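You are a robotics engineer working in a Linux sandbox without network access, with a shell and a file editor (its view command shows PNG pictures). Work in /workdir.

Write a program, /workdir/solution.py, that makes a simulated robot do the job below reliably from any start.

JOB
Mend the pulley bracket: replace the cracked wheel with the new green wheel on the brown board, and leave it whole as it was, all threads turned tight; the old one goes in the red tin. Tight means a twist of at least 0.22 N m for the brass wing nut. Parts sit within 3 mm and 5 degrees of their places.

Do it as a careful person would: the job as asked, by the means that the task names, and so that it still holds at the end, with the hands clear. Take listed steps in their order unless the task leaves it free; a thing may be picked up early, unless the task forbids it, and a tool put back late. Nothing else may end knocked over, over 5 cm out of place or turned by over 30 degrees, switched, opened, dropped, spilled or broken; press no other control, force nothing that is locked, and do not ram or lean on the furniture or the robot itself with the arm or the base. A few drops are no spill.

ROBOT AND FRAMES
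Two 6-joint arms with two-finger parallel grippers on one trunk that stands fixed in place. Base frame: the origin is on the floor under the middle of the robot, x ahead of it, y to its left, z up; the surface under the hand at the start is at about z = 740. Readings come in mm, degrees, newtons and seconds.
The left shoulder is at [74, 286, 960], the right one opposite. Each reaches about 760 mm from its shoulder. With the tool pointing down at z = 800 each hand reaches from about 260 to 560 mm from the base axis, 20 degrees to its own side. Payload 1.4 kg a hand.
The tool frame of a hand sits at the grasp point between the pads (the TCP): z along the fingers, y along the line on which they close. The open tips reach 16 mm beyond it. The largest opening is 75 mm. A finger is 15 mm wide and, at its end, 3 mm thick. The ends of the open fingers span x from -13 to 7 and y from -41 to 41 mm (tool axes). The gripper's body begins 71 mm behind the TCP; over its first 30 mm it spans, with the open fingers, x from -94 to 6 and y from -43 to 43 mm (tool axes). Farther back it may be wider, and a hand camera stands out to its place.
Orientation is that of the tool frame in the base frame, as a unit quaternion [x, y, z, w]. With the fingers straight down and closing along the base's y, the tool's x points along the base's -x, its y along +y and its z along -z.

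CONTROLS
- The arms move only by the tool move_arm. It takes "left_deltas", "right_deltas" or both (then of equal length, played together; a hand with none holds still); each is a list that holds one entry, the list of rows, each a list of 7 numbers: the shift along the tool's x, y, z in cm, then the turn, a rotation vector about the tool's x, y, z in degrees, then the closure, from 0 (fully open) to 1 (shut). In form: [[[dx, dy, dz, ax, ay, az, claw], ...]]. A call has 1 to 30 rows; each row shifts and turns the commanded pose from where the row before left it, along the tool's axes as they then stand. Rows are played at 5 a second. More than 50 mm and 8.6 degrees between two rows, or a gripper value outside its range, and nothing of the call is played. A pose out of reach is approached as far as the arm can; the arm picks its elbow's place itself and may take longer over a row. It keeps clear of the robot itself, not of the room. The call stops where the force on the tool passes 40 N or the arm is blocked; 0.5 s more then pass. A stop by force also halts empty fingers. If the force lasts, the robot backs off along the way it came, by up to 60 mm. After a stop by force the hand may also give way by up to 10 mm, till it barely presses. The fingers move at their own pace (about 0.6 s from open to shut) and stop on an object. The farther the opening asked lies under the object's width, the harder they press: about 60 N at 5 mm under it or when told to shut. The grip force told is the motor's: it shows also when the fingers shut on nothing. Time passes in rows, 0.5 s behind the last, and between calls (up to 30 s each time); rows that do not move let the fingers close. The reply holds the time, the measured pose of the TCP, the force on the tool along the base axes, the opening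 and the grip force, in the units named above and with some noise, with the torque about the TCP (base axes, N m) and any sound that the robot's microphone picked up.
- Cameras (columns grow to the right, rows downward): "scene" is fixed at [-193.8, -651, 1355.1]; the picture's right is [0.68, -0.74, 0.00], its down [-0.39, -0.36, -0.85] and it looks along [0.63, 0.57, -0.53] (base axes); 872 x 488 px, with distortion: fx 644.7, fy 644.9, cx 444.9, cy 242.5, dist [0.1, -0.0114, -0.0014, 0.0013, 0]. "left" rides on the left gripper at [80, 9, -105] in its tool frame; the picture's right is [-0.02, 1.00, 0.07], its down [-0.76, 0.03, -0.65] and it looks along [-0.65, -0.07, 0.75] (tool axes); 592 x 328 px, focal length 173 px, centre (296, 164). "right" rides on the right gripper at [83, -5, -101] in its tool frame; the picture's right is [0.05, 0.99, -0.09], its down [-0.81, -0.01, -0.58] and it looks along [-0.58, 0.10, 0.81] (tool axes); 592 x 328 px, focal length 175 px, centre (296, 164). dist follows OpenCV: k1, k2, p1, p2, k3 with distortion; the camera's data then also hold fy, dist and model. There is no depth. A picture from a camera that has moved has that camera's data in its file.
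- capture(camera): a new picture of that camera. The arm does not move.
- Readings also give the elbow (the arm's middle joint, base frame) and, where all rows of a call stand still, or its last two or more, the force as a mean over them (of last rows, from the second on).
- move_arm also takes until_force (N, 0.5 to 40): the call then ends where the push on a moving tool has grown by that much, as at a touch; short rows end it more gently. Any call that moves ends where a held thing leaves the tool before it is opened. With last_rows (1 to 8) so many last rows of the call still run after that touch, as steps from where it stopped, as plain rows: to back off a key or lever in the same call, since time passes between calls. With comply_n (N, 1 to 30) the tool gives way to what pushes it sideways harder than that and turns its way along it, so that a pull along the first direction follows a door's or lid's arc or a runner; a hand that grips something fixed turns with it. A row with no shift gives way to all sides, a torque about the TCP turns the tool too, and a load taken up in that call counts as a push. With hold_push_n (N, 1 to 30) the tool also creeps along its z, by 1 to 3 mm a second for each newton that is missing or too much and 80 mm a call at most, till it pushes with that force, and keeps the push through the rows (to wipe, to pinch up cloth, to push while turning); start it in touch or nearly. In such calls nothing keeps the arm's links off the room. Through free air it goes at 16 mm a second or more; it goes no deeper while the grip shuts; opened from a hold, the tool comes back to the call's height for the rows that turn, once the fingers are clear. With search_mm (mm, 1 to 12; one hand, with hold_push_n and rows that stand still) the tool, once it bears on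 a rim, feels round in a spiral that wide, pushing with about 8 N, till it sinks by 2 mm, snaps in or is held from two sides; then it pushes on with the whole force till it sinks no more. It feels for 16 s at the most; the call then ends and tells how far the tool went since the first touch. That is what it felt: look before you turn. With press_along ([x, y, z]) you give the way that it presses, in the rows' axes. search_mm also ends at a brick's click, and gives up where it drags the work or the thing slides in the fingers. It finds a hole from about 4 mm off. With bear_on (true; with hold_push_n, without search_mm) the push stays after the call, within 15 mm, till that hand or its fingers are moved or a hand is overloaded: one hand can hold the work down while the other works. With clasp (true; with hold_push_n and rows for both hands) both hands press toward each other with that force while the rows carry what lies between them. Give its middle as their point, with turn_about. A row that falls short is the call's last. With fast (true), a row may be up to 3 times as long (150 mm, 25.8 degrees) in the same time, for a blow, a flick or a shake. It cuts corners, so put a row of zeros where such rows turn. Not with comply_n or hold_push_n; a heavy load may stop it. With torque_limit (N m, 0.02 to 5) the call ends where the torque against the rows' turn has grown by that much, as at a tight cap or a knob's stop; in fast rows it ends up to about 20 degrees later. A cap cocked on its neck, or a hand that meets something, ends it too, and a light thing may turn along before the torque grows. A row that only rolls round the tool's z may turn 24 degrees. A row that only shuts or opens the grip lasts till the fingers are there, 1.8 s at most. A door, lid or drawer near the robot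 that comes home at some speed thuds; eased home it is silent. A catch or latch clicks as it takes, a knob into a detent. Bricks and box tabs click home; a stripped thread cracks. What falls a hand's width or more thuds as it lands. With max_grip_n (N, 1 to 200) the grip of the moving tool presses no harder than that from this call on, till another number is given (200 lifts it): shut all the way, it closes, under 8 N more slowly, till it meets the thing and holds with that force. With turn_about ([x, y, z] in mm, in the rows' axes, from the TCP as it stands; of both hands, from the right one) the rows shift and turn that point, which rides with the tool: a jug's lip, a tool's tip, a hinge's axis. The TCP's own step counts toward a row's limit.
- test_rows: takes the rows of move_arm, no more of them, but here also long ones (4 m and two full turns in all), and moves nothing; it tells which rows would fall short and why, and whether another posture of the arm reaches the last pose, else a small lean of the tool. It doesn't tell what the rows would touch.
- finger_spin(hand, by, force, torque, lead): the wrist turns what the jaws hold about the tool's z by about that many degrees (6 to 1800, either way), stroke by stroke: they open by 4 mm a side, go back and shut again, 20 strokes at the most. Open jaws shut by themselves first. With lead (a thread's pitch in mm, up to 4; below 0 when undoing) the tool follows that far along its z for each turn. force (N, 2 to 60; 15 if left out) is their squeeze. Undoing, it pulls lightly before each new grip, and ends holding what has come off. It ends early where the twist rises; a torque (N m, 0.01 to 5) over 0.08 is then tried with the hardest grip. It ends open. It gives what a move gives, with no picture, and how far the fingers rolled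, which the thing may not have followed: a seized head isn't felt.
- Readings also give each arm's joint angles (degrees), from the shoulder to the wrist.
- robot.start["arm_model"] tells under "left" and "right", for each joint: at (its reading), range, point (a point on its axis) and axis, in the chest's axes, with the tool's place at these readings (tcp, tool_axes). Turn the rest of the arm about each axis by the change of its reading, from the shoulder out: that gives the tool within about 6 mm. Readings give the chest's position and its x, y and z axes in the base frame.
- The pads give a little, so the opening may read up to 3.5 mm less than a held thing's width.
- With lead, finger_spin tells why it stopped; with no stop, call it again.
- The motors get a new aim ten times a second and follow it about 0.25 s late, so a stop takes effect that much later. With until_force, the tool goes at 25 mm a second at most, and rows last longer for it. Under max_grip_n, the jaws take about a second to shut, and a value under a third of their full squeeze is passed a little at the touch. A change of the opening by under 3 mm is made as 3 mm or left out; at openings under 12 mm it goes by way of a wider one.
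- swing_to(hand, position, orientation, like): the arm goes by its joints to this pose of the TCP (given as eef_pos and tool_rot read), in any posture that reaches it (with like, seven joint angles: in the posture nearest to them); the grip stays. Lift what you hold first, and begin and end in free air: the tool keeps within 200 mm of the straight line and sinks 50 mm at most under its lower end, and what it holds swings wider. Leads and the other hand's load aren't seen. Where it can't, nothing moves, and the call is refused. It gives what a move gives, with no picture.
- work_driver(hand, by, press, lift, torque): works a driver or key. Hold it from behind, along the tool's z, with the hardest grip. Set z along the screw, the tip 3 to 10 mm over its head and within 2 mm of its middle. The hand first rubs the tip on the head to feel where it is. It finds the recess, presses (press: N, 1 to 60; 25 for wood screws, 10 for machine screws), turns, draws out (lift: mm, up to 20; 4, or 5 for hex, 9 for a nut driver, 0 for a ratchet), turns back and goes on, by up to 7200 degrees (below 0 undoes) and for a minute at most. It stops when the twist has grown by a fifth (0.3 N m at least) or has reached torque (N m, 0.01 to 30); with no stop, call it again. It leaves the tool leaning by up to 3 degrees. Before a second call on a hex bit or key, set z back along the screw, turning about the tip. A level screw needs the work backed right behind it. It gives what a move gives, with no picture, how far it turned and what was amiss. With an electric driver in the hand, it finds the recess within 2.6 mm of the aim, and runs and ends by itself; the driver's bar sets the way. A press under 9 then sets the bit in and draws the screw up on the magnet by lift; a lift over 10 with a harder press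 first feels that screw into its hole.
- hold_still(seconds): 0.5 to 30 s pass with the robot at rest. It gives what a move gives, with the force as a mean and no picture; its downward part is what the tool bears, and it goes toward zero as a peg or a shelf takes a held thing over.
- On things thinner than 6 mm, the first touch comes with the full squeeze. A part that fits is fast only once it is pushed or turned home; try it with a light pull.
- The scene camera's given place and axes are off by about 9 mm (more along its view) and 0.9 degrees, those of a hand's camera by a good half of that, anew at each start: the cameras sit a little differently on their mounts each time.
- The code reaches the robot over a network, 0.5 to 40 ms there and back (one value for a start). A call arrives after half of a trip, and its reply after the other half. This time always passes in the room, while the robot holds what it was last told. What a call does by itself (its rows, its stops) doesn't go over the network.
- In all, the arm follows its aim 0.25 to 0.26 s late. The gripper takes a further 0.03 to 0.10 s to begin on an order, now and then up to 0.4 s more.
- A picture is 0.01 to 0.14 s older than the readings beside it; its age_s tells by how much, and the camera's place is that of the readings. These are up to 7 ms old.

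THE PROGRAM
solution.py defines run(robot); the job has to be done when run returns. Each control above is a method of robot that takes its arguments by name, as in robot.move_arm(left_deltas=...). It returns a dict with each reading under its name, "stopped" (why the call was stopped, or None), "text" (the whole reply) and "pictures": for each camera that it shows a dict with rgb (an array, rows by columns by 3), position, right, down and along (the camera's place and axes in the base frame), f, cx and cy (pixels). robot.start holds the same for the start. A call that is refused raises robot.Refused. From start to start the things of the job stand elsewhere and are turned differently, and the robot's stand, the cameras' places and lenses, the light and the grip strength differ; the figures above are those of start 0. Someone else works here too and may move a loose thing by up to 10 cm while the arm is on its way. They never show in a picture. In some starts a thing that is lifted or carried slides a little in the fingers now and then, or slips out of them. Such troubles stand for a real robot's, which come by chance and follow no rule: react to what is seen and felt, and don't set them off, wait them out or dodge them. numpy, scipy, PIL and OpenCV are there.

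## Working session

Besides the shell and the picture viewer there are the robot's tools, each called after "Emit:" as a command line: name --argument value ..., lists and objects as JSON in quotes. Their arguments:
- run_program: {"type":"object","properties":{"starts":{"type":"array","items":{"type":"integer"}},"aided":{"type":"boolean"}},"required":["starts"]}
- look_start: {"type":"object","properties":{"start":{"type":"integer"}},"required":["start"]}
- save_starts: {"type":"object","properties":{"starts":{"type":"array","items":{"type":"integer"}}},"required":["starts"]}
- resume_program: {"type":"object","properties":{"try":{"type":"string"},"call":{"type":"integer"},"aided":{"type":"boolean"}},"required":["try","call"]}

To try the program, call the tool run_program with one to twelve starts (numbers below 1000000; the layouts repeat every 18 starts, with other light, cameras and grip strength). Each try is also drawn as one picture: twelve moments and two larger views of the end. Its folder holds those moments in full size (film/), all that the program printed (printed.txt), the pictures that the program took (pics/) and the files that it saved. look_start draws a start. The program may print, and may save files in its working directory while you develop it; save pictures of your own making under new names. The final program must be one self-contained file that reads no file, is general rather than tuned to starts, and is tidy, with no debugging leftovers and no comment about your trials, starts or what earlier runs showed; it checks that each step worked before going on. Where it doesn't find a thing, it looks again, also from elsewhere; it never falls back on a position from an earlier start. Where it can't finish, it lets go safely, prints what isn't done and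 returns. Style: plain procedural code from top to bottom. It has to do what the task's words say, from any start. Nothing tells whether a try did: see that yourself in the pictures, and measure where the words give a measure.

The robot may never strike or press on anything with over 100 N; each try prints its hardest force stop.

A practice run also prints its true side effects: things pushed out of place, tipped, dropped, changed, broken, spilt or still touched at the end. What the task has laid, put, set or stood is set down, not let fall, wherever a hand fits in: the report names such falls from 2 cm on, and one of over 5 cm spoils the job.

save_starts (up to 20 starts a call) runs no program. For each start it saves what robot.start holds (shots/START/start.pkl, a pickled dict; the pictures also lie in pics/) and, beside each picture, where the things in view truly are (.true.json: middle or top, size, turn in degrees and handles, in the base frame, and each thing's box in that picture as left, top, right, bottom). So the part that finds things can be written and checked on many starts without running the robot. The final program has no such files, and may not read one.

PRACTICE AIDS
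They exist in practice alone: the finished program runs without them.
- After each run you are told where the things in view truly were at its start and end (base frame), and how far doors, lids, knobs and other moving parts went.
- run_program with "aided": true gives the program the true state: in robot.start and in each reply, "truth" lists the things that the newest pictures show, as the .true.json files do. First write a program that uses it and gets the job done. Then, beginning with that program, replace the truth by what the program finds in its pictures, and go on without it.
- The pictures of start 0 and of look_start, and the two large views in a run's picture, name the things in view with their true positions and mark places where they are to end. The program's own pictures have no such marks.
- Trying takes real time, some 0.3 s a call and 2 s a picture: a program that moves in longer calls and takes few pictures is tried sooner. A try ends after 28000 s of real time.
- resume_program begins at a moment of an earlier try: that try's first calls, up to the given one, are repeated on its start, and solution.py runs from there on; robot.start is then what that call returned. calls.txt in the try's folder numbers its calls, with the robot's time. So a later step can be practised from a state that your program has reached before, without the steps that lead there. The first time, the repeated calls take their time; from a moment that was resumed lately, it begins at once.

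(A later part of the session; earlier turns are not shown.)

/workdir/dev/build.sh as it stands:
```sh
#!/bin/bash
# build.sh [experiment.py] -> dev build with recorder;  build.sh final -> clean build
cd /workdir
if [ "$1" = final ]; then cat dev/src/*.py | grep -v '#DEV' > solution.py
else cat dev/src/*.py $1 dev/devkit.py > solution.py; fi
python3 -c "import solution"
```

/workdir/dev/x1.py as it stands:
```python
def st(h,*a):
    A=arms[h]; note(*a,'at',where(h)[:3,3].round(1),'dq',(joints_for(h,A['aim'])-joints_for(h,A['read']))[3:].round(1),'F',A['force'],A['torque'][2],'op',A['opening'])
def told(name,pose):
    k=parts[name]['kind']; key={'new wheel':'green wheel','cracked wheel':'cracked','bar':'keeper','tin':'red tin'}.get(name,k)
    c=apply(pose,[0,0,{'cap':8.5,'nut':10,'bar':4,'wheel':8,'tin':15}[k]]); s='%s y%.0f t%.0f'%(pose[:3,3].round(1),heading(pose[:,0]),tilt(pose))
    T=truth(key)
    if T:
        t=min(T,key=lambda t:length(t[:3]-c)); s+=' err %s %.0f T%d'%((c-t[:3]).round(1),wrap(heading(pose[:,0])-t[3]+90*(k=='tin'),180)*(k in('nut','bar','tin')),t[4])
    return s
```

```bash
cd /workdir && cat dev/src/g_job*; cat dev/devkit.py
```

```text
# ---------------------------------------------------------------- caps

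def hold_down(hand):
    """Press the shut fingertips on the middle of the keeper bar, clear of the other wrist."""
    places = [(0, SIDE[hand] * y, NUT_SEAT + TIP) for y in range(-15, 50, 5)]
    poses = [hand_pose(place, 0 if lean == 15 else bearing_to(hand, place), lean)
             for place in places for lean in (15, *range(35, 59, 2))]
    wrist = -WRIST_TO_TCP - PINCH
    other = apply(arms[OTHER[hand]]["read"], wrist)
    pose = next((pose for pose in poses if in_reach(hand, shift(z=55) @ pose)
                 and length((apply(aim_for(hand, pose), wrist) - other)[:2]) > 152), None)
    if pose is None:
        raise Failed("the bracket cannot be held down")
    arms[hand]["gap"] = 0
    for height in (20, 4):
        travel(raised({hand: pose}, height))
        look(hand)
    settle(raised({hand: pose}, 4), 1.2)
    pose = push(raised({hand: pose}, 2), -6, 3, step=2)[0][hand]
    for force in range(6, 43, 6):
        glide({hand: loaded_aim(hand, pose, force)}, speed=50)
        if arms[hand]["force"][2] > 21:
            break
    st(hand, "hold", force)  #DEV
    if arms[hand]["force"][2] < 10:
        raise Failed("the bracket is not held down")
    return pose


def remove_cap(hand):
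    name, place = hand + " cap", resting_place(hand + " cap", hand)
    seated = parts[name]["at"] == "bracket"
    poses = reach_for([hand], name, place)
    if seated:
        resting = {OTHER[hand]: hold_down(OTHER[hand])}
    close_on([hand], name)
    if seated:
        for rise in range(3, 22, 3):
            move(raised(poses, rise))
            st(hand, "pull", rise, truth("line br"))  #DEV
            lifted, stuck = where(hand)[2, 3] - poses[hand][2, 3], arms[hand]["force"][2] < -5
            if lifted > 8:
                break
        if stuck:
            move(poses, speed=30)
            let_go(name, parts[name]["pose"], "bracket")
            raise Failed(f"the {name} would not come off")
        move(resting, raised(resting, 20), speed=80)
        go_home(OTHER[hand])
    lay(name, place)


def fit_cap(hand):
    name, y = hand + " cap", SIDE[hand] * STUD_Y
    on_stud, snaps = parts[name]["at"] == "bracket", state["snaps"]
    poses = reach_for([hand], name, (0, y))
    close_on([hand], name)
    if not on_stud:
        poses = thread_on(name, y, STUD_TOP, CAP_SEAT + 2)
    set_fingers([hand], 0)
    for _ in range(20):
        if state["snaps"] > snaps or arms[hand]["force"][2] > 33:
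            break
        poses = raised(poses, -2)
        move(poses)
        st(hand, "  cap", told(name, pose_of(name)))  #DEV
    poses = {hand: frame(poses[hand][:3, :3], where(hand)[:3, 3] + [0, 0, 2])}
    move(poses)
    let_go(name, shift(0, y, CAP_SEAT), "bracket")
    move(raised(poses, 30))
    pose, share, _ = fit_part(look(hand), name, shift(0, y, CAP_SEAT), (0.2, 0.2, 4, 0.5, 0.5, 1))
    note("capped", share, told(name, pose))  #DEV
    if state["snaps"] == snaps and (share < 0.6 or pose[2, 3] > CAP_SEAT + 0.7):
        raise Failed(f"the {name} did not snap home")


# ---------------------------------------------------------------- wing nuts

def fork_pose(hand, angle, z):
    """The hand astride its stud, turned by angle from the middle of its roll."""
    middle, outward = arms[hand]["fork"]
    return frame(outward @ hand_pose((0, 0, 0), middle + angle, 15)[:3, :3],
                 (0, SIDE[hand] * STUD_Y, z))


def set_up_fork(hand, sense):
    """Find how the hand must slant to turn about its stud, and true the turn up by eye."""
    arm = arms[hand]
    bearing = bearing_to(hand, (0, SIDE[hand] * STUD_Y))
    for slant in range(16):
        arm["fork"] = bearing + arm["errors"][8], turn("ZYZ", [bearing, -slant, -bearing])
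        if all(in_reach(hand, fork_pose(hand, angle, FORK_UP)) for angle in (-SWING, 0, SWING)):
            break
    note("fork", slant)  #DEV
    arm["gap"], rests = FORK_GAP, []
    for angle in (85 * sense, 0, -85 * sense):
        travel({hand: fork_pose(hand, angle, FORK_UP + 6)}, FORK_UP if rests else CLEAR)
        look(hand)
        rests.append(arm["rest"])
    arm["rest"] = np.mean(rests, axis=0)


def hand_angle(hand):
    return wrap(heading(where(hand)[:, 1]) - 90 - arms[hand]["fork"][0])


def wing_angle(hand):
    return wrap(see_nut(hand) - arms[hand]["fork"][0], 180)


def stroke(hand, wings, by):
    """Straddle the nut and push its wings round from one angle by up to half a turn."""
    nut, sense = parts[hand + " nut"], np.sign(by)
    step = 25.1 if abs(by) > 200 else 10.0
    start = np.clip(wings, -SWING, SWING)
    end = np.clip(wings + by + sense * PLAY[sense], -SWING, SWING)
    by = end - sense * PLAY[sense] - wings
    z = nut["pose"][2, 3] + 12.5
    now = hand_angle(hand)
    path = [(angle, z + 22) for angle in np.linspace(now, start, int(abs(start - now) / 23.5) + 2)[1:]]
    path += [(start, z + 10)]
    path += [(angle, z) for angle in np.linspace(start, end, min(int(abs(end - start) / step) + 2, 27 - len(path)))]
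    path += [(end, z), (end - 17 * sense, z + 6), (end - 17 * sense, z + 22)]
    if not play({hand: [aim_for(hand, fork_pose(hand, *point)) for point in path]}):
        raise Failed(f"the fingers caught on the {hand} nut")
    count_turn(nut, by)
    return by


def spin(hand, wings, by):
    """Turn the free-running nut stroke by stroke; above 0 undoes it."""
    sense = np.sign(by)
    while by * sense > 15:
        wings = wrap(wings + 45 * sense, 180) - 45 * sense
        done = stroke(hand, wings, by)
        wings, by = wings + done, by - done


def reach_round_nut(hand, angles, clear):
    """Lower the fingers round the nut at the first angle. Gives the poses for all the angles."""
    place = apply(parts[hand + " nut"]["pose"], [0, 0, GRASPS["nut"][0]])
    yaws = arms[hand]["fork"][0] + np.array(angles)
    lean = least_lean(hand, [(np.r_[place[:2], clear], yaw) for yaw in yaws[[0, -1]]])
    if lean is None:
        raise Failed(f"the {hand} nut is out of reach")
    turning = [{hand: hand_pose(place, yaw, *lean)} for yaw in yaws]
    move(raised(turning[0], 24), turning[0])
    look(hand)
    settle(turning[0], 1.0)
    return turning


def remove_nut(hand):
    name, place = hand + " nut", resting_place(hand + " nut", hand)
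    if parts[name]["at"] != "bracket":
        reach_for([hand], name, place)
        close_on([hand], name)
        return lay(name, place)
    set_up_fork(hand, 1)
    for _ in range(4):
        wings = wing_angle(hand)
        to_go = 360 * (THREAD_TOP - parts[name]["pose"][2, 3]) / PITCH
        spin(hand, wings, 180 * max(np.ceil(to_go / 180 + 0.5), 2) - wings)
        poses, = reach_round_nut(hand, [wing_angle(hand)], CLEAR)
        close_on([hand], name)
        if not push(poses, 6, 6)[1]:
            move(at_least(poses, CLEAR), speed=60)
            return lay(name, place)
        move(poses)
        let_go(name, parts[name]["pose"], "bracket")
        arms[hand]["gap"] = FORK_GAP
        move(raised(poses, 24))
    raise Failed(f"the {name} would not come off")


def twist(hand):
    """The twist with which the hand turns clockwise, as a mean of several readings."""
    readings = [arms[hand]["torque"][2]]
    for _ in range(3):
        play({hand: [arms[hand]["aim"]]})
        readings.append(arms[hand]["torque"][2])
    return np.mean(readings)


def tighten(hand, wings):
    """Grip the nut's hub and turn it on, as far as the wrist goes. True once it is tight."""
    first = wrap(wings + HUB_FLAT - 15, 180) + 15
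    angles = np.arange(first, max(first - 75, -90), -2.0)
    turning = reach_round_nut(hand, angles, FORK_UP - 8)
    set_fingers([hand], 0)
    st(hand, "gripped", wings, first, truth("nut"))  #DEV
    play({hand: [aim_for(hand, poses[hand]) for poses in turning[1::2]]}, torque_limit=0.15)
    tight = False
    for index in np.nonzero(angles < hand_angle(hand))[0]:
        move(turning[index])
        st(hand, "  tighten", angles[index], [t[3] for t in truth("nut")])  #DEV
        tight = arms[hand]["torque"][2] > TIGHT and twist(hand) > TIGHT
        if tight:
            break
    eased = turning[np.abs(angles - hand_angle(hand) - 1).argmin()]
    count_turn(parts[hand + " nut"], hand_angle(hand) - first)
    move(eased)
    set_fingers([hand], FORK_GAP)
    move(raised(eased, 24))
    return tight


def fit_nut(hand):
    name, y = hand + " nut", SIDE[hand] * STUD_Y
    if parts[name]["at"] != "bracket":
        reach_for([hand], name, (0, y))
        close_on([hand], name)
        poses = thread_on(name, y, STUD_TOP, THREAD_TOP, bearing_to(hand, (0, y)) - HUB_FLAT)
        let_go(name, upright(0, y, THREAD_TOP, heading(pose_of(name)[:, 0])), "bracket")
        move(at_least(poses, FORK_UP))
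    set_up_fork(hand, -1)
    for _ in range(20):
        wings = wing_angle(hand)
        to_go = 360 * (parts[name]["pose"][2, 3] - NUT_SEAT) / PITCH
        if to_go > 75:
            spin(hand, wings, -min(to_go - 35, 1260))
        elif tighten(hand, wings):
            return
    raise Failed(f"the {name} did not come tight")


# ---------------------------------------------------------------- bar and wheels

def remove_bar():
    place = resting_place("bar", "left")
    poses = reach_for(HANDS, "bar", place)
    close_on(HANDS, "bar")
    if push(poses, 9, 9)[1]:
        move(poses)
        let_go("bar", parts["bar"]["pose"], "bracket")
        raise Failed("the bar would not lift")
    move(at_least(poses, CLEAR), speed=50)
    lay("bar", place)


def fit_bar():
    reach_for(HANDS, "bar", (0, 0))
    close_on(HANDS, "bar")
    poses = thread_on("bar", 0, STUD_TOP, BAR_SEAT)
    let_go("bar", shift(0, 0, BAR_SEAT), "bracket")
    move(at_least(poses, CLEAR))
    go_home(*HANDS)


def fetch_wheel(name, hand, goal):
    """Get a wheel into this hand, by way of the other hand and the board if it lies too far."""
    if parts[name]["at"] == "lost":
        search(name)
    first = hand if grasp_pose(hand, name, goal) is not None else OTHER[hand]
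    if first != hand or tilt(parts[name]["pose"]) > 4:
        place = resting_place(name, hand)
        go_home(OTHER[first])
        reach_for([first], name, place)
        close_on([first], name)
        lay(name, place)
    go_home(OTHER[hand])
    reach_for([hand], name, goal)
    close_on([hand], name)


def bin_old_wheel():
    tin = parts["tin"]
    fetch_wheel("cracked wheel", "left", tin["pose"][:3, 3])
    for _ in range(4):
        place = tin["pose"][:3, 3] + [0, 0, 1]
        straight = work_heading("left", place)
        yaw = straight + np.clip(wrap(heading(tin["pose"][:, 1]) - straight, 180), -25, 25)
        travel(carrying_poses("cracked wheel", place + [0, 0, 40], yaw))
        if not see(look("left"), "tin"):
            search("tin")
        elif length(tin["pose"][:2, 3] - place[:2]) < 4:
            lay("cracked wheel", tin["pose"][:3, 3] + [0, 0, 1], yaw)
            return go_home("left")
    raise Failed("the tin was not reached")


def fit_new_wheel():
    y = state["axle"]
    far = least_lean("right", [((0, y, CLEAR), work_heading("right", (0, y)))]) is None
    hand = "left" if far else "right"
    fetch_wheel("new wheel", hand, (0, y))
    thread_on("new wheel", y, AXLE_TOP, WHEEL_SEAT)
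    let_go("new wheel", shift(0, y, WHEEL_SEAT), "bracket")
    go_home(hand)


# ---------------------------------------------------------------- the job

def start_up(robot):
    state.update(robot=robot, snaps=0)
    for hand in HANDS:
        arms[hand] = {"gap": FULL_OPENING, "load": None, "rest": np.zeros(6), "sightings": []}
    take_readings(robot.start)
    things = [("bar", "bar", "steel", "bracket", (0, 0, BAR_SEAT)),
              ("tin", "tin", "red", "lost", (0, BOARD_Y[1], 0)),
              ("new wheel", "wheel", "green", "lost", (0, BOARD_Y[0], 0))]
    things += [(f"wheel {y}", "wheel", "green", "bracket", (0, y, WHEEL_SEAT)) for y in AXLES]
    for hand in HANDS:
        arms[hand]["aim"] = arms[hand]["read"]
        things += [(hand + " cap", "cap", "black", "bracket", (0, SIDE[hand] * STUD_Y, CAP_SEAT)),
                   (hand + " nut", "nut", "brass", "bracket", (0, SIDE[hand] * STUD_Y, NUT_SEAT))]
    for name, kind, colour, at, place in things:
        parts[name] = {"kind": kind, "colour": colour, "at": at, "pose": shift(*place)}


def survey():
    """Find the bracket with both hands, tell which wheel is cracked, find the tin and new wheel."""
    greens = []
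    for hand in HANDS:
        find_bracket(hand)
        for place, yaw, lean in (((-60, 140, 100), -45, 12), ((-50, 120, 110), 0, 20)):
            travel({hand: hand_pose(np.multiply(place, [1, SIDE[hand], 1]), SIDE[hand] * yaw, lean)})
            view = look(hand)
            tops = np.array([[(-19, y + along, WHEEL_SEAT + 16) for along in (-8, 0, 8)] for y in AXLES])
            greens.append(sample(green_mask(view).astype(np.float32), pixels_of(view, tops)).mean(axis=1))
        search("tin" if hand == "left" else "new wheel")
    odd = [y for y, green in zip(AXLES, np.max(greens, axis=0)) if green < 0.5]
    note("greens", np.array(greens).tolist())  #DEV
    if len(odd) != 1:
        raise Failed("the cracked wheel was not made out")
    state["axle"] = odd[0]
    parts["cracked wheel"] = {**parts.pop(f"wheel {odd[0]}"), "colour": "cream"}


STEPS = [("find the parts", survey),
         ("pull the right cap off", remove_cap, "right"),
         ("pull the left cap off", remove_cap, "left"),
         ("undo the right nut", remove_nut, "right"),
         ("undo the left nut", remove_nut, "left"),
         ("lift the keeper bar off", remove_bar),
         ("put the cracked wheel in the tin", bin_old_wheel),
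         ("fit the new wheel", fit_new_wheel),
         ("put the keeper bar back", fit_bar),
         ("tighten the right nut", fit_nut, "right"),
         ("tighten the left nut", fit_nut, "left"),
         ("push the right cap on", fit_cap, "right"),
         ("push the left cap on", fit_cap, "left")]


def recover():
    """After a mishap: set down what is still held, and take both hands clear."""
    for hand in HANDS:
        name = arms[hand]["load"]
        if name is not None:
            try:
                check_hold(name)
                lay(name, resting_place(name, hand))
            except Failed:
                if holders(name):
                    let_go(name, pose_of(name), "lost")
    move(at_least({hand: where(hand) for hand in HANDS}, CLEAR), speed=60)
    go_home(*HANDS)


def attempt(step, *arguments):
    """Run a step. Gives None, or what went wrong."""
    try:
        step(*arguments)
    except (Failed, state["robot"].Refused) as trouble:
        note("!!TROUBLE", trouble)  #DEV
        return trouble
    return None


def run(robot):
    start_up(robot)
    for index, (title, *step) in enumerate(STEPS):
        note("=====", title)  #DEV
        for _ in range(4):
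            trouble = attempt(*step)
            if trouble is None:
                break
            if index:
                attempt(recover)
        else:
            print(f"Gave up because {trouble}.")
            print("Not done:", ", ".join(title for title, *_ in STEPS[index:]))
            return
        checkpoint()  #DEV
    attempt(go_home, *HANDS)


# ======== DEV
import pickle as _pk, time as _time, traceback as _tb, zlib as _zl
np.set_printoptions(precision=2, suppress=True, linewidth=220)
REC = []; _LOG = []; VIEWS = []
def note(*a, view=None, pose=None):
    r = state.get("robot")
    _LOG.append("[%d %.0fs] " % (getattr(r, "n", 0), getattr(r, "t", 0)) + " ".join(("%.2f" % x if isinstance(x, float) else str(x)) for x in a))
    if view is not None and pose is not None:
        VIEWS.append((r.n, pose, fixed_things(), np.packbits(view["hidden"])))
def truth(name, k=None):
    W = state["robot"].W; out = []
    for t in state["robot"].truth or []:
        if name in t["name"] and "foot_top_z" in t:
            out.append(np.r_[apply(inverse(W), t["centre"]), wrap(t["yaw"] + 90 - heading(W[:, 0])), t["tilt"]].round(1))
    return sorted(out, key=lambda o: o[1])
def checkpoint():
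    r = state["robot"]
    r.marks[r.n] = _pk.dumps((arms, parts, {k: v for k, v in state.items() if k != "robot"}, r.W)); note("CHECKPOINT", r.n)
class Recorder:
    def __init__(s, robot):
        s.r = robot; s.start = robot.start; s.Refused = robot.Refused; s.n = 0; s.t = 0; s.marks = {}; s.W = None
        s.truth = robot.start.get("truth"); REC.append(("start", {}, dict(robot.start)))
        if s.truth and not robot.start.get("time_s", 1):
            g = lambda n: [t for t in s.truth if t["name"] == n and "centre" in t]
            c = sorted([np.array(t["centre"]) for t in g("thread cap")], key=lambda c: c[1]); o = (c[0] + c[1]) / 2
            s.W = upright(o[0], o[1], g("cracked wheel")[0]["centre"][2] - 14, heading(c[1] - c[0]) - 90)
    def __getattr__(s, name):
        def call(**kw):
            r = getattr(s.r, name)(**kw); s.n += 1; s.t = r.get("time_s", s.t); s.truth = r.get("truth", s.truth); s.last = r
            REC.append((name, kw, dict(r)))
            odd = [l for l in r["text"].split("\n") if not l.startswith(("left_", "right_", "chest", "time_s", "head", "taken", "left joints", "right joints", "right_mean", "left_mean")) and "stops so far" not in l]
            if odd: note("   >>", " | ".join(odd)[:260])
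            return r
        return call
def restore(folder, n):
    a, p, s, W = _pk.loads(_pk.load(open(folder + "/marks.pkl", "rb"))[n])
    arms.update(a); parts.update(p); state.update(s); state["robot"].W = W; state["robot"].n = n
_run = run
def run(robot):
    r = Recorder(robot); state["robot"] = r; t0 = _time.time()
    try:
        _run(r)
    except Exception:
        note(_tb.format_exc()); print(_tb.format_exc()[-600:])
    note("real", _time.time() - t0, "cpu", _time.process_time())
    open("log.txt", "w").write("\n".join(_LOG) + "\n")
    for _, _, rep in REC:
        rep["pictures"] = {c: {k: v for k, v in p.items() if k != "rgb"} for c, p in rep.get("pictures", {}).items()}
    _pk.dump((REC, VIEWS), open("rec.pkl", "wb")); _pk.dump(r.marks, open("marks.pkl", "wb"))
```

```bash
cd /workdir && dev/build.sh dev/x1.py && cat dev/lg dev/fk dev/fl && ls runs | tail -10 && df -h . | tail -1
```

```text
#!/bin/bash
d=/workdir/runs/$1; [ -d $d ] || d=$(ls -d /workdir/runs/$1* | tail -1); sed 's/array//g; s/np.float64//g; s/  */ /g; s/\[ /[/g; s/ \]/]/g; s/\. / /g; s/\.\]/]/g; s/ ,/,/g; s/-0\([] ,]\)/0\1/g' $d/log.txt | cut -c1-${2:-230}
#!/bin/bash
echo "$@" | tr ' ' '\n' | tr ',' ' ' | xargs -P2 -I{} sh -c 'python3 /workdir/dev/fake.py {} | grep "^[0-9]\|^solution\|Error\|Refused\|FAKE" | tail -5 | cut -c1-200'
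#!/bin/bash
sed 's/array//g; s/  */ /g; s/\[ /[/g; s/ \]/]/g; s/\. / /g; s/\.\]/]/g; s/ ,/,/g; s/-0\([] ,]\)/0\1/g' /workdir/tmp/fake/$1/log.txt | cut -c1-${2:-160}
014_start8
015_start1
015_start5
015_start6
016_start1
016_start10
016_start14
016_start3
016_start6
016_start8
/dev/vda        252G  2.5G   79G   3% /
```

Emit:
run_program --starts '[0,1,6,9,13,16,20,22,23,25,29,30]' --aided true

```text
start 0: the program ran to its end; ended at 709 s after 530 calls; force stops 0; side effects: none; picture: runs/017_start0/film.png
truly, at the start (base frame, mm): green wheel middle [496.0, -67.0, 762.0], turned -96.0 degrees; green wheel middle [490.0, -133.0, 762.0], turned -96.0 degrees; green wheel middle [503.0, -438.0, 756.0], turned -116.0 degrees; green wheel middle [477.0, -264.0, 762.0], turned -96.0 degrees; keeper bar middle [487.0, -165.0, 775.0], turned -96.0 degrees; brass wing nut middle [502.0, -11.0, 789.0], turned -96.0 degrees; thread cap middle [502.0, -11.0, 812.0], turned -96.0 degrees; brass wing nut middle [471.0, -320.0, 789.0], turned -96.0 degrees; thread cap middle [471.0, -320.0, 812.0], turned -96.0 degrees; cracked wheel middle [483.0, -198.0, 762.0], turned -96.0 degrees; red tin top [483.0, 184.0, 752.0], turned 38.0 degrees; red tin middle [483.0, 184.0, 763.0], turned 38.0 degrees; washing line bracket middle [487.0, -165.0, 783.0], turned -96.0 degrees; brown board middle [447.0, -161.0, 747.0], turned -96.0 degrees
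truly, at the end (base frame, mm): green wheel middle [497.0, -67.0, 762.0], turned -96.0 degrees; green wheel middle [490.0, -132.0, 762.0], turned -96.0 degrees; green wheel middle [483.0, -198.0, 762.0], turned -87.0 degrees; green wheel middle [477.0, -264.0, 762.0], turned -96.0 degrees; keeper bar middle [487.0, -164.0, 775.0], turned -96.0 degrees; brass wing nut middle [503.0, -11.0, 789.0], turned 143.0 degrees; thread cap middle [503.0, -11.0, 812.0], turned -126.0 degrees; brass wing nut middle [471.0, -319.0, 789.0], turned -2.0 degrees; thread cap middle [471.0, -319.0, 812.0], turned -92.0 degrees; cracked wheel middle [483.0, 183.0, 760.0], turned -68.0 degrees; red tin middle [484.0, 184.0, 763.0], turned 38.0 degrees; washing line bracket middle [487.0, -165.0, 783.0], turned -96.0 degrees; brown board middle [447.0, -161.0, 747.0], turned -96.0 degrees; pulley bracket leaflet middle [692.0, -174.0, 872.0], turned -100.0 degrees
truly, parts that move: hall door lever turns from 0 (shut) to 40 (open) degrees: -0 at the start, -0 to -0 on the way, -0 at the end

start 1: the program ran to its end; ended at 756 s after 564 calls; force stops 0; side effects: none; picture: runs/017_start1/film.png
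truly, at the start (base frame, mm): green wheel middle [528.0, -55.0, 756.0], turned -100.0 degrees; green wheel middle [516.0, -120.0, 756.0], turned -100.0 degrees; green wheel middle [499.0, -508.0, 750.0], turned -98.0 degrees; green wheel middle [492.0, -250.0, 756.0], turned -100.0 degrees; keeper bar middle [510.0, -152.0, 770.0], turned -100.0 degrees; brass wing nut middle [538.0, 0.0, 784.0], turned -100.0 degrees; thread cap middle [538.0, 0.0, 807.0], turned -100.0 degrees; brass wing nut middle [482.0, -305.0, 784.0], turned -100.0 degrees; thread cap middle [482.0, -305.0, 807.0], turned -100.0 degrees; cracked wheel middle [504.0, -185.0, 756.0], turned -100.0 degrees; red tin top [529.0, 200.0, 746.0], turned -166.0 degrees; brown board middle [470.0, -145.0, 741.0], turned -100.0 degrees; washing line bracket middle [510.0, -152.0, 777.0], turned -100.0 degrees; red tin middle [529.0, 200.0, 757.0], turned -166.0 degrees; pulley bracket leaflet middle [725.0, -137.0, 867.0], turned -106.0 degrees
truly, at the end (base frame, mm): green wheel middle [527.0, -55.0, 756.0], turned -100.0 degrees; green wheel middle [515.0, -119.0, 756.0], turned -100.0 degrees; green wheel middle [503.0, -184.0, 756.0], turned -58.0 degrees; green wheel middle [491.0, -249.0, 756.0], turned -100.0 degrees; keeper bar middle [508.0, -152.0, 770.0], turned -101.0 degrees; brass wing nut middle [537.0, 0.0, 784.0], turned 145.0 degrees; thread cap middle [537.0, 0.0, 807.0], turned -121.0 degrees; brass wing nut middle [481.0, -304.0, 784.0], turned -2.0 degrees; thread cap middle [481.0, -304.0, 807.0], turned -109.0 degrees; cracked wheel middle [528.0, 200.0, 754.0], turned -73.0 degrees; red tin top [529.0, 200.0, 746.0], turned -166.0 degrees; red tin middle [529.0, 200.0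, 757.0], turned -166.0 degrees; washing line bracket middle [509.0, -152.0, 777.0], turned -100.0 degrees; brown board middle [470.0, -145.0, 741.0], turned -100.0 degrees; pulley bracket leaflet middle [725.0, -137.0, 867.0], turned -106.0 degrees

start 6: the program ran to its end; ended at 931 s after 638 calls; force stops 6, the hardest at 58 N; side effects: none; picture: runs/017_start6/film.png
truly, at the start (base frame, mm): green wheel middle [420.0, 265.0, 768.0], turned -76.0 degrees; green wheel middle [436.0, 201.0, 768.0], turned -76.0 degrees; green wheel middle [587.0, -78.0, 760.0], turned 26.0 degrees; green wheel middle [467.0, 73.0, 768.0], turned -76.0 degrees; keeper bar middle [443.0, 169.0, 782.0], turned -76.0 degrees; brass wing nut middle [407.0, 320.0, 796.0], turned -76.0 degrees; thread cap middle [407.0, 320.0, 819.0], turned -76.0 degrees; brass wing nut middle [480.0, 18.0, 796.0], turned -76.0 degrees; thread cap middle [480.0, 18.0, 819.0], turned -76.0 degrees; cracked wheel middle [451.0, 137.0, 768.0], turned -76.0 degrees; red tin top [331.0, 521.0, 758.0], turned 64.0 degrees; hall door lever middle [409.0, -620.0, 1027.0], turned to -0.0 degrees (shut 0.0, open 40.0); washing line bracket middle [443.0, 169.0, 789.0], turned -76.0 degrees; brown board middle [404.0, 160.0, 753.0], turned -76.0 degrees; red tin middle [331.0, 521.0, 769.0], turned 64.0 degrees; hall door middle [128.0, -688.0, 1005.0], turned to 0.0 degrees (shut 0.0, open 100.0)
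truly, at the end (base frame, mm): green wheel middle [349.0, 315.0, 774.0], turned -71.0 degrees; green wheel middle [371.0, 253.0, 773.0], turned -71.0 degrees; green wheel middle [393.0, 191.0, 771.0], turned 58.0 degrees; green wheel middle [415.0, 129.0, 770.0], turned -71.0 degrees; keeper bar middle [383.0, 221.0, 785.0], turned -71.0 degrees; brass wing nut middle [332.0, 369.0, 802.0], turned -70.0 degrees; thread cap middle [217.0, 364.0, 763.0], turned -79.0 degrees; brass wing nut middle [433.0, 76.0, 797.0], turned 45.0 degrees; thread cap middle [336.0, -12.0, 763.0], turned -48.0 degrees; cracked wheel middle [259.0, 553.0, 766.0], turned -38.0 degrees; red tin top [256.0, 554.0, 758.0], turned 68.0 degrees; washing line bracket middle [382.0, 222.0, 793.0], turned -71.0 degrees; brown board middle [352.0, 199.0, 753.0], turned -73.0 degrees; red tin middle [256.0, 554.0, 769.0], turned 68.0 degrees; pulley bracket leaflet middle [631.0, 218.0, 879.0], turned -75.0 degrees
truly, parts that move: hall door lever turns from 0 (shut) to 40 (open) degrees: -0 at the start, -0 to -0 on the way, -0 at the end; hall door turns from 0 (shut) to 100 (open) degrees: 0 at the start, 0 to 0 on the way, 0 at the end
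Gave up because the left nut is not seen on its stud.
Not done: tighten the left nut, push the right cap on, push the left cap on

start 9: the program ran to its end; ended at 696 s after 518 calls; force stops 0; side effects: none; picture: runs/017_start9/film.png
truly, at the start (base frame, mm): green wheel middle [464.0, 154.0, 762.0], turned -90.0 degrees; green wheel middle [464.0, 88.0, 762.0], turned -90.0 degrees; green wheel middle [538.0, -216.0, 754.0], turned -116.0 degrees; green wheel middle [463.0, -44.0, 762.0], turned -90.0 degrees; keeper bar middle [463.0, 55.0, 775.0], turned -90.0 degrees; brass wing nut middle [464.0, 210.0, 789.0], turned -90.0 degrees; thread cap middle [464.0, 210.0, 812.0], turned -90.0 degrees; brass wing nut middle [463.0, -100.0, 789.0], turned -90.0 degrees; thread cap middle [463.0, -100.0, 812.0], turned -90.0 degrees; cracked wheel middle [463.0, 22.0, 762.0], turned -90.0 degrees; red tin top [426.0, 403.0, 752.0], turned 14.0 degrees; washing line bracket middle [463.0, 55.0, 783.0], turned -90.0 degrees; brown board middle [423.0, 56.0, 747.0], turned -90.0 degrees; red tin middle [426.0, 403.0, 763.0], turned 14.0 degrees; pulley bracket leaflet middle [655.0, 83.0, 872.0], turned -89.0 degrees; hall door middle [-49.0, -701.0, 999.0], turned to 0.0 degrees (shut 0.0, open 100.0)
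truly, at the end (base frame, mm): green wheel middle [464.0, 154.0, 762.0], turned -90.0 degrees; green wheel middle [464.0, 88.0, 762.0], turned -90.0 degrees; green wheel middle [464.0, 22.0, 762.0], turned -89.0 degrees; green wheel middle [463.0, -44.0, 762.0], turned -90.0 degrees; keeper bar middle [464.0, 54.0, 775.0], turned -90.0 degrees; brass wing nut middle [464.0, 210.0, 789.0], turned 168.0 degrees; thread cap middle [464.0, 210.0, 812.0], turned -103.0 degrees; brass wing nut middle [463.0, -100.0, 789.0], turned 26.0 degrees; thread cap middle [463.0, -100.0, 812.0], turned -65.0 degrees; cracked wheel middle [427.0, 403.0, 760.0], turned -16.0 degrees; red tin top [427.0, 403.0, 752.0], turned 14.0 degrees; red tin middle [427.0, 403.0, 763.0], turned 14.0 degrees; washing line bracket middle [464.0, 55.0, 783.0], turned -90.0 degrees; brown board middle [424.0, 55.0, 747.0], turned -90.0 degrees; pulley bracket leaflet middle [655.0, 83.0, 872.0], turned -89.0 degrees
truly, parts that move: hall door turns from 0 (shut) to 100 (open) degrees: 0 at the start, 0 to 0 on the way, 0 at the end

start 13: the program ran to its end; ended at 786 s after 569 calls; force stops 0; side effects: none; picture: runs/017_start13/film.png
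truly, at the start (base frame, mm): green wheel middle [519.0, 25.0, 772.0], turned -102.0 degrees; green wheel middle [505.0, -39.0, 772.0], turned -102.0 degrees; green wheel middle [426.0, -414.0, 766.0], turned 28.0 degrees; green wheel middle [477.0, -168.0, 772.0], turned -102.0 degrees; keeper bar middle [498.0, -71.0, 785.0], turned -102.0 degrees; brass wing nut middle [531.0, 80.0, 799.0], turned -102.0 degrees; thread cap middle [531.0, 80.0, 822.0], turned -102.0 degrees; brass wing nut middle [465.0, -223.0, 799.0], turned -102.0 degrees; thread cap middle [465.0, -223.0, 822.0], turned -102.0 degrees; cracked wheel middle [491.0, -104.0, 772.0], turned -102.0 degrees; red tin top [538.0, 250.0, 762.0], turned 2.0 degrees; brown board middle [459.0, -63.0, 757.0], turned -102.0 degrees; washing line bracket middle [498.0, -71.0, 793.0], turned -102.0 degrees; red tin middle [538.0, 250.0, 773.0], turned 2.0 degrees
truly, at the end (base frame, mm): green wheel middle [519.0, 25.0, 772.0], turned -103.0 degrees; green wheel middle [505.0, -39.0, 772.0], turned -103.0 degrees; green wheel middle [490.0, -104.0, 772.0], turned 70.0 degrees; green wheel middle [476.0, -168.0, 772.0], turned -103.0 degrees; keeper bar middle [497.0, -71.0, 785.0], turned -103.0 degrees; brass wing nut middle [531.0, 80.0, 799.0], turned 157.0 degrees; thread cap middle [531.0, 80.0, 822.0], turned -115.0 degrees; brass wing nut middle [464.0, -223.0, 799.0], turned -50.0 degrees; thread cap middle [464.0, -223.0, 822.0], turned -82.0 degrees; cracked wheel middle [539.0, 250.0, 770.0], turned -91.0 degrees; red tin top [538.0, 249.0, 762.0], turned 2.0 degrees; red tin middle [538.0, 249.0, 773.0], turned 2.0 degrees; washing line bracket middle [497.0, -71.0, 793.0], turned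 -103.0 degrees; brown board middle [459.0, -63.0, 757.0], turned -102.0 degrees; pulley bracket leaflet middle [672.0, -141.0, 882.0], turned -103.0 degrees

start 16: the program ran to its end; ended at 419 s after 307 calls; force stops 0; side effects: none; picture: runs/017_start16/film.png
truly, at the start (base frame, mm): green wheel middle [508.0, -14.0, 754.0], turned -89.0 degrees; green wheel middle [509.0, -80.0, 754.0], turned -89.0 degrees; green wheel middle [635.0, -392.0, 740.0], turned -119.0 degrees; green wheel middle [512.0, -212.0, 754.0], turned -89.0 degrees; keeper bar middle [510.0, -113.0, 767.0], turned -89.0 degrees; brass wing nut middle [507.0, 42.0, 781.0], turned -89.0 degrees; thread cap middle [507.0, 42.0, 804.0], turned -89.0 degrees; brass wing nut middle [514.0, -268.0, 781.0], turned -89.0 degrees; thread cap middle [514.0, -268.0, 804.0], turned -89.0 degrees; cracked wheel middle [511.0, -146.0, 754.0], turned -89.0 degrees; red tin top [487.0, 237.0, 744.0], turned -88.0 degrees; washing line bracket middle [510.0, -113.0, 775.0], turned -89.0 degrees; red tin middle [487.0, 237.0, 755.0], turned -88.0 degrees; brown board middle [470.0, -114.0, 739.0], turned -89.0 degrees; hall door middle [19.0, -883.0, 991.0], turned to 0.0 degrees (shut 0.0, open 100.0)
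truly, at the end (base frame, mm): green wheel middle [508.0, -13.0, 754.0], turned -89.0 degrees; green wheel middle [509.0, -79.0, 754.0], turned -89.0 degrees; green wheel middle [635.0, -392.0, 740.0], turned -119.0 degrees; green wheel middle [512.0, -211.0, 754.0], turned -89.0 degrees; keeper bar middle [444.0, -115.0, 744.0], turned -89.0 degrees; brass wing nut middle [392.0, -249.0, 750.0], turned 8.0 degrees; thread cap middle [394.0, -310.0, 748.0], turned -92.0 degrees; cracked wheel middle [489.0, 239.0, 752.0], turned -45.0 degrees; red tin top [487.0, 238.0, 744.0], turned -88.0 degrees; red tin middle [487.0, 238.0, 755.0], turned -88.0 degrees; washing line bracket middle [510.0, -112.0, 775.0], turned -89.0 degrees; brown board middle [470.0, -113.0, 739.0], turned -89.0 degrees; pulley bracket leaflet middle [710.0, -94.0, 864.0], turned -87.0 degrees
truly, parts that move: hall door turns from 0 (shut) to 100 (open) degrees: 0 at the start, 0 to 0 on the way, 0 at the end
Gave up because the cracked wheel could not be reached.
Not done: put the cracked wheel in the tin, fit the new wheel, put the keeper bar back, tighten the right nut, tighten the left nut, push the right cap on, push the left cap on

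start 20: the program ran to its end; ended at 704 s after 524 calls; force stops 0; side effects: none; picture: runs/017_start20/film.png
truly, at the start (base frame, mm): green wheel middle [538.0, 77.0, 756.0], turned -92.0 degrees; green wheel middle [536.0, 11.0, 756.0], turned -92.0 degrees; green wheel middle [477.0, -321.0, 750.0], turned 142.0 degrees; green wheel middle [532.0, -121.0, 756.0], turned -92.0 degrees; keeper bar middle [535.0, -22.0, 769.0], turned -92.0 degrees; brass wing nut middle [539.0, 133.0, 783.0], turned -92.0 degrees; thread cap middle [539.0, 133.0, 806.0], turned -92.0 degrees; brass wing nut middle [531.0, -177.0, 783.0], turned -92.0 degrees; thread cap middle [531.0, -177.0, 806.0], turned -92.0 degrees; cracked wheel middle [534.0, -55.0, 756.0], turned -92.0 degrees; red tin top [515.0, 335.0, 746.0], turned 32.0 degrees; washing line bracket middle [535.0, -22.0, 777.0], turned -92.0 degrees; brown board middle [495.0, -21.0, 741.0], turned -92.0 degrees; red tin middle [515.0, 335.0, 757.0], turned 32.0 degrees; hall door middle [6.0, -767.0, 993.0], turned to 0.0 degrees (shut 0.0, open 100.0)
truly, at the end (base frame, mm): green wheel middle [538.0, 77.0, 756.0], turned -92.0 degrees; green wheel middle [536.0, 12.0, 756.0], turned -92.0 degrees; green wheel middle [534.0, -54.0, 756.0], turned 171.0 degrees; green wheel middle [532.0, -120.0, 756.0], turned -92.0 degrees; keeper bar middle [536.0, -21.0, 769.0], turned -92.0 degrees; brass wing nut middle [539.0, 133.0, 783.0], turned 164.0 degrees; thread cap middle [539.0, 133.0, 806.0], turned -109.0 degrees; brass wing nut middle [531.0, -176.0, 783.0], turned 15.0 degrees; thread cap middle [531.0, -176.0, 806.0], turned -75.0 degrees; cracked wheel middle [516.0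, 337.0, 754.0], turned -75.0 degrees; red tin top [515.0, 335.0, 746.0], turned 32.0 degrees; red tin middle [515.0, 335.0, 757.0], turned 32.0 degrees; washing line bracket middle [535.0, -21.0, 777.0], turned -92.0 degrees; brown board middle [495.0, -21.0, 741.0], turned -92.0 degrees; pulley bracket leaflet middle [732.0, 28.0, 866.0], turned -92.0 degrees
truly, parts that move: hall door turns from 0 (shut) to 100 (open) degrees: 0 at the start, 0 to 0 on the way, 0 at the end

start 22: the program ran to its end; ended at 741 s after 555 calls; force stops 0; side effects: none; picture: runs/017_start22/film.png
truly, at the start (base frame, mm): green wheel middle [536.0, 59.0, 770.0], turned -90.0 degrees; green wheel middle [536.0, -7.0, 770.0], turned -90.0 degrees; green wheel middle [473.0, -303.0, 764.0], turned -73.0 degrees; green wheel middle [536.0, -139.0, 770.0], turned -90.0 degrees; keeper bar middle [536.0, -40.0, 783.0], turned -90.0 degrees; brass wing nut middle [536.0, 115.0, 797.0], turned -90.0 degrees; thread cap middle [536.0, 115.0, 820.0], turned -90.0 degrees; brass wing nut middle [537.0, -195.0, 797.0], turned -90.0 degrees; thread cap middle [537.0, -195.0, 820.0], turned -90.0 degrees; cracked wheel middle [536.0, -73.0, 770.0], turned -90.0 degrees; red tin top [502.0, 318.0, 760.0], turned -158.0 degrees; hall door lever middle [319.0, -799.0, 1028.0], turned to -0.0 degrees (shut 0.0, open 40.0); red tin middle [502.0, 318.0, 771.0], turned -158.0 degrees; hall door middle [31.0, -800.0, 1007.0], turned to 0.0 degrees (shut 0.0, open 100.0)
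truly, at the end (base frame, mm): green wheel middle [535.0, 59.0, 770.0], turned -90.0 degrees; green wheel middle [535.0, -6.0, 770.0], turned -90.0 degrees; green wheel middle [535.0, -72.0, 770.0], turned -47.0 degrees; green wheel middle [536.0, -138.0, 770.0], turned -90.0 degrees; keeper bar middle [535.0, -40.0, 783.0], turned -89.0 degrees; brass wing nut middle [535.0, 116.0, 797.0], turned 99.0 degrees; thread cap middle [535.0, 116.0, 820.0], turned -111.0 degrees; brass wing nut middle [536.0, -194.0, 797.0], turned 2.0 degrees; thread cap middle [536.0, -194.0, 820.0], turned -77.0 degrees; cracked wheel middle [497.0, 321.0, 768.0], turned -100.0 degrees; red tin top [502.0, 317.0, 760.0], turned -158.0 degrees; red tin middle [502.0, 317.0, 771.0], turned -158.0 degrees; washing line bracket middle [535.0, -39.0, 791.0], turned -90.0 degrees; brown board middle [496.0, -40.0, 755.0], turned -90.0 degrees; pulley bracket leaflet middle [740.0, -60.0, 880.0], turned -92.0 degrees
truly, parts that move: hall door lever turns from 0 (shut) to 40 (open) degrees: -0 at the start, -0 to -0 on the way, -0 at the end; hall door turns from 0 (shut) to 100 (open) degrees: 0 at the start, 0 to 0 on the way, 0 at the end

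start 23: the program ran to its end; ended at 426 s after 323 calls; force stops 0; side effects: none; picture: runs/017_start23/film.png
truly, at the start (base frame, mm): green wheel middle [510.0, 110.0, 766.0], turned -84.0 degrees; green wheel middle [517.0, 45.0, 766.0], turned -84.0 degrees; green wheel middle [525.0, -279.0, 760.0], turned -47.0 degrees; green wheel middle [530.0, -87.0, 766.0], turned -84.0 degrees; keeper bar middle [520.0, 12.0, 780.0], turned -84.0 degrees; brass wing nut middle [505.0, 166.0, 794.0], turned -84.0 degrees; thread cap middle [505.0, 166.0, 816.0], turned -84.0 degrees; brass wing nut middle [536.0, -143.0, 794.0], turned -84.0 degrees; thread cap middle [536.0, -143.0, 816.0], turned -84.0 degrees; cracked wheel middle [524.0, -21.0, 766.0], turned -84.0 degrees; red tin top [451.0, 342.0, 756.0], turned -95.0 degrees; red tin middle [451.0, 342.0, 767.0], turned -95.0 degrees; hall door middle [90.0, -794.0, 1003.0], turned to 0.0 degrees (shut 0.0, open 100.0)
truly, at the end (base frame, mm): green wheel middle [510.0, 110.0, 766.0], turned -84.0 degrees; green wheel middle [516.0, 44.0, 766.0], turned -84.0 degrees; green wheel middle [525.0, -279.0, 760.0], turned -47.0 degrees; green wheel middle [530.0, -87.0, 766.0], turned -84.0 degrees; keeper bar middle [455.0, 4.0, 756.0], turned -84.0 degrees; brass wing nut middle [388.0, 134.0, 762.0], turned 155.0 degrees; thread cap middle [381.0, 195.0, 761.0], turned -107.0 degrees; brass wing nut middle [413.0, -135.0, 762.0], turned 16.0 degrees; thread cap middle [422.0, -195.0, 761.0], turned -74.0 degrees; cracked wheel middle [451.0, 342.0, 764.0], turned -55.0 degrees; red tin top [451.0, 342.0, 756.0], turned -95.0 degrees; red tin middle [451.0, 342.0, 767.0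], turned -95.0 degrees; washing line bracket middle [520.0, 12.0, 787.0], turned -84.0 degrees; brown board middle [480.0, 8.0, 751.0], turned -84.0 degrees; pulley bracket leaflet middle [731.0, -17.0, 877.0], turned -78.0 degrees
truly, parts that move: hall door turns from 0 (shut) to 100 (open) degrees: 0 at the start, 0 to 0 on the way, 0 at the end
Gave up because the cracked wheel could not be reached.
Not done: put the cracked wheel in the tin, fit the new wheel, put the keeper bar back, tighten the right nut, tighten the left nut, push the right cap on, push the left cap on

start 25: the program ran to its end; ended at 838 s after 505 calls; force stops 1, the hardest at 45 N; side effects: pulley arm was pushed out of place; picture: runs/017_start25/film.png
truly, at the start (base frame, mm): green wheel middle [469.0, 52.0, 760.0], turned -92.0 degrees; green wheel middle [466.0, -14.0, 760.0], turned -92.0 degrees; green wheel middle [494.0, -427.0, 754.0], turned -2.0 degrees; green wheel middle [461.0, -146.0, 760.0], turned -92.0 degrees; keeper bar middle [465.0, -47.0, 773.0], turned -92.0 degrees; brass wing nut middle [471.0, 108.0, 787.0], turned -92.0 degrees; thread cap middle [471.0, 108.0, 810.0], turned -92.0 degrees; brass wing nut middle [459.0, -202.0, 787.0], turned -92.0 degrees; thread cap middle [459.0, -202.0, 810.0], turned -92.0 degrees; cracked wheel middle [463.0, -80.0, 760.0], turned -92.0 degrees; red tin top [460.0, 314.0, 750.0], turned 90.0 degrees; washing line bracket middle [465.0, -47.0, 781.0], turned -92.0 degrees; brown board middle [425.0, -45.0, 745.0], turned -92.0 degrees; red tin middle [460.0, 314.0, 761.0], turned 90.0 degrees; pulley bracket leaflet middle [669.0, 8.0, 870.0], turned -94.0 degrees; hall door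 middle [-72.0, -786.0, 997.0], turned to 0.0 degrees (shut 0.0, open 100.0)
truly, at the end (base frame, mm): green wheel middle [415.0, 94.0, 764.0], turned 164.0 degrees; green wheel middle [351.0, 111.0, 761.0], turned 166.0 degrees; green wheel middle [287.0, 129.0, 758.0], turned -60.0 degrees; green wheel middle [224.0, 146.0, 754.0], turned 165.0 degrees; keeper bar middle [319.0, 119.0, 773.0], turned 164.0 degrees; brass wing nut middle [467.0, 78.0, 794.0], turned -3.0 degrees; thread cap middle [357.0, 167.0, 754.0], turned -110.0 degrees; brass wing nut middle [169.0, 162.0, 779.0], turned -91.0 degrees; thread cap middle [338.0, -239.0, 754.0], turned -78.0 degrees; cracked wheel middle [467.0, 310.0, 758.0], turned -47.0 degrees; red tin top [466.0, 311.0, 750.0], turned 89.0 degrees; washing line bracket middle [319.0, 120.0, 780.0], turned 164.0 degrees; red tin middle [466.0, 311.0, 761.0], turned 89.0 degrees; brown board middle [428.0, -48.0, 745.0], turned -93.0 degrees; pulley bracket leaflet middle [669.0, 8.0, 870.0], turned -94.0 degrees
truly, parts that move: hall door turns from 0 (shut) to 100 (open) degrees: 0 at the start, 0 to 0 on the way, 0 at the end
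Gave up because the left nut is not seen on its stud.
Not done: tighten the left nut, push the right cap on, push the left cap on

start 29: the program ran to its end; ended at 458 s after 346 calls; force stops 0; side effects: none; picture: runs/017_start29/film.png
truly, at the start (base frame, mm): green wheel middle [484.0, 6.0, 769.0], turned -103.0 degrees; green wheel middle [470.0, -58.0, 769.0], turned -103.0 degrees; green wheel middle [321.0, -408.0, 763.0], turned 89.0 degrees; green wheel middle [441.0, -187.0, 769.0], turned -103.0 degrees; keeper bar middle [462.0, -91.0, 783.0], turned -103.0 degrees; brass wing nut middle [496.0, 61.0, 797.0], turned -103.0 degrees; thread cap middle [496.0, 61.0, 820.0], turned -103.0 degrees; brass wing nut middle [429.0, -242.0, 797.0], turned -103.0 degrees; thread cap middle [429.0, -242.0, 820.0], turned -103.0 degrees; cracked wheel middle [455.0, -123.0, 769.0], turned -103.0 degrees; washing line bracket middle [462.0, -91.0, 790.0], turned -103.0 degrees; brown board middle [423.0, -82.0, 754.0], turned -103.0 degrees; red tin middle [534.0, 236.0, 770.0], turned -115.0 degrees; pulley bracket leaflet middle [659.0, -100.0, 880.0], turned -101.0 degrees
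truly, at the end (base frame, mm): green wheel middle [483.0, 6.0, 769.0], turned -103.0 degrees; green wheel middle [469.0, -58.0, 769.0], turned -103.0 degrees; green wheel middle [321.0, -408.0, 763.0], turned 89.0 degrees; green wheel middle [440.0, -187.0, 769.0], turned -103.0 degrees; keeper bar middle [396.0, -76.0, 759.0], turned -103.0 degrees; brass wing nut middle [375.0, 67.0, 765.0], turned 144.0 degrees; thread cap middle [388.0, 126.0, 764.0], turned -118.0 degrees; brass wing nut middle [315.0, -196.0, 765.0], turned 23.0 degrees; thread cap middle [303.0, -256.0, 764.0], turned -80.0 degrees; cracked wheel middle [535.0, 237.0, 767.0], turned -80.0 degrees; red tin top [534.0, 236.0, 759.0], turned -115.0 degrees; red tin middle [534.0, 236.0, 770.0], turned -115.0 degrees; washing line bracket middle [462.0, -91.0, 790.0], turned -103.0 degrees; brown board middle [423.0, -82.0, 754.0], turned -103.0 degrees; pulley bracket leaflet middle [659.0, -100.0, 880.0], turned -101.0 degrees
Gave up because the cracked wheel could not be reached.
Not done: put the cracked wheel in the tin, fit the new wheel, put the keeper bar back, tighten the right nut, tighten the left nut, push the right cap on, push the left cap on

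start 30: the program ran to its end; ended at 450 s after 347 calls; force stops 0; side effects: none; picture: runs/017_start30/film.png
truly, at the start (base frame, mm): green wheel middle [487.0, 73.0, 760.0], turned -93.0 degrees; green wheel middle [483.0, 8.0, 760.0], turned -93.0 degrees; green wheel middle [437.0, -354.0, 754.0], turned 151.0 degrees; green wheel middle [477.0, -124.0, 760.0], turned -93.0 degrees; keeper bar middle [482.0, -25.0, 773.0], turned -93.0 degrees; brass wing nut middle [489.0, 129.0, 787.0], turned -93.0 degrees; thread cap middle [489.0, 129.0, 810.0], turned -93.0 degrees; brass wing nut middle [474.0, -180.0, 787.0], turned -93.0 degrees; thread cap middle [474.0, -180.0, 810.0], turned -93.0 degrees; cracked wheel middle [480.0, -58.0, 760.0], turned -93.0 degrees; red tin top [452.0, 310.0, 750.0], turned 161.0 degrees; brown board middle [442.0, -23.0, 745.0], turned -93.0 degrees; washing line bracket middle [482.0, -25.0, 781.0], turned -93.0 degrees; red tin middle [452.0, 310.0, 761.0], turned 161.0 degrees; pulley bracket leaflet middle [673.0, -63.0, 870.0], turned -95.0 degrees
truly, at the end (base frame, mm): green wheel middle [486.0, 73.0, 760.0], turned -93.0 degrees; green wheel middle [483.0, 8.0, 760.0], turned -93.0 degrees; green wheel middle [437.0, -354.0, 754.0], turned 151.0 degrees; green wheel middle [476.0, -124.0, 760.0], turned -93.0 degrees; keeper bar middle [415.0, -22.0, 750.0], turned -92.0 degrees; brass wing nut middle [368.0, 115.0, 756.0], turned 150.0 degrees; thread cap middle [371.0, 178.0, 754.0], turned -111.0 degrees; brass wing nut middle [354.0, -154.0, 756.0], turned 28.0 degrees; thread cap middle [352.0, -215.0, 754.0], turned -74.0 degrees; cracked wheel middle [456.0, 320.0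, 758.0], turned -27.0 degrees; red tin top [456.0, 319.0, 750.0], turned 161.0 degrees; red tin middle [456.0, 319.0, 761.0], turned 161.0 degrees; washing line bracket middle [481.0, -25.0, 781.0], turned -93.0 degrees; brown board middle [441.0, -24.0, 745.0], turned -93.0 degrees; pulley bracket leaflet middle [673.0, -63.0, 870.0], turned -95.0 degrees
Gave up because the cracked wheel could not be reached.
Not done: put the cracked wheel in the tin, fit the new wheel, put the keeper bar back, tighten the right nut, tighten the left nut, push the right cap on, push the left cap on
```

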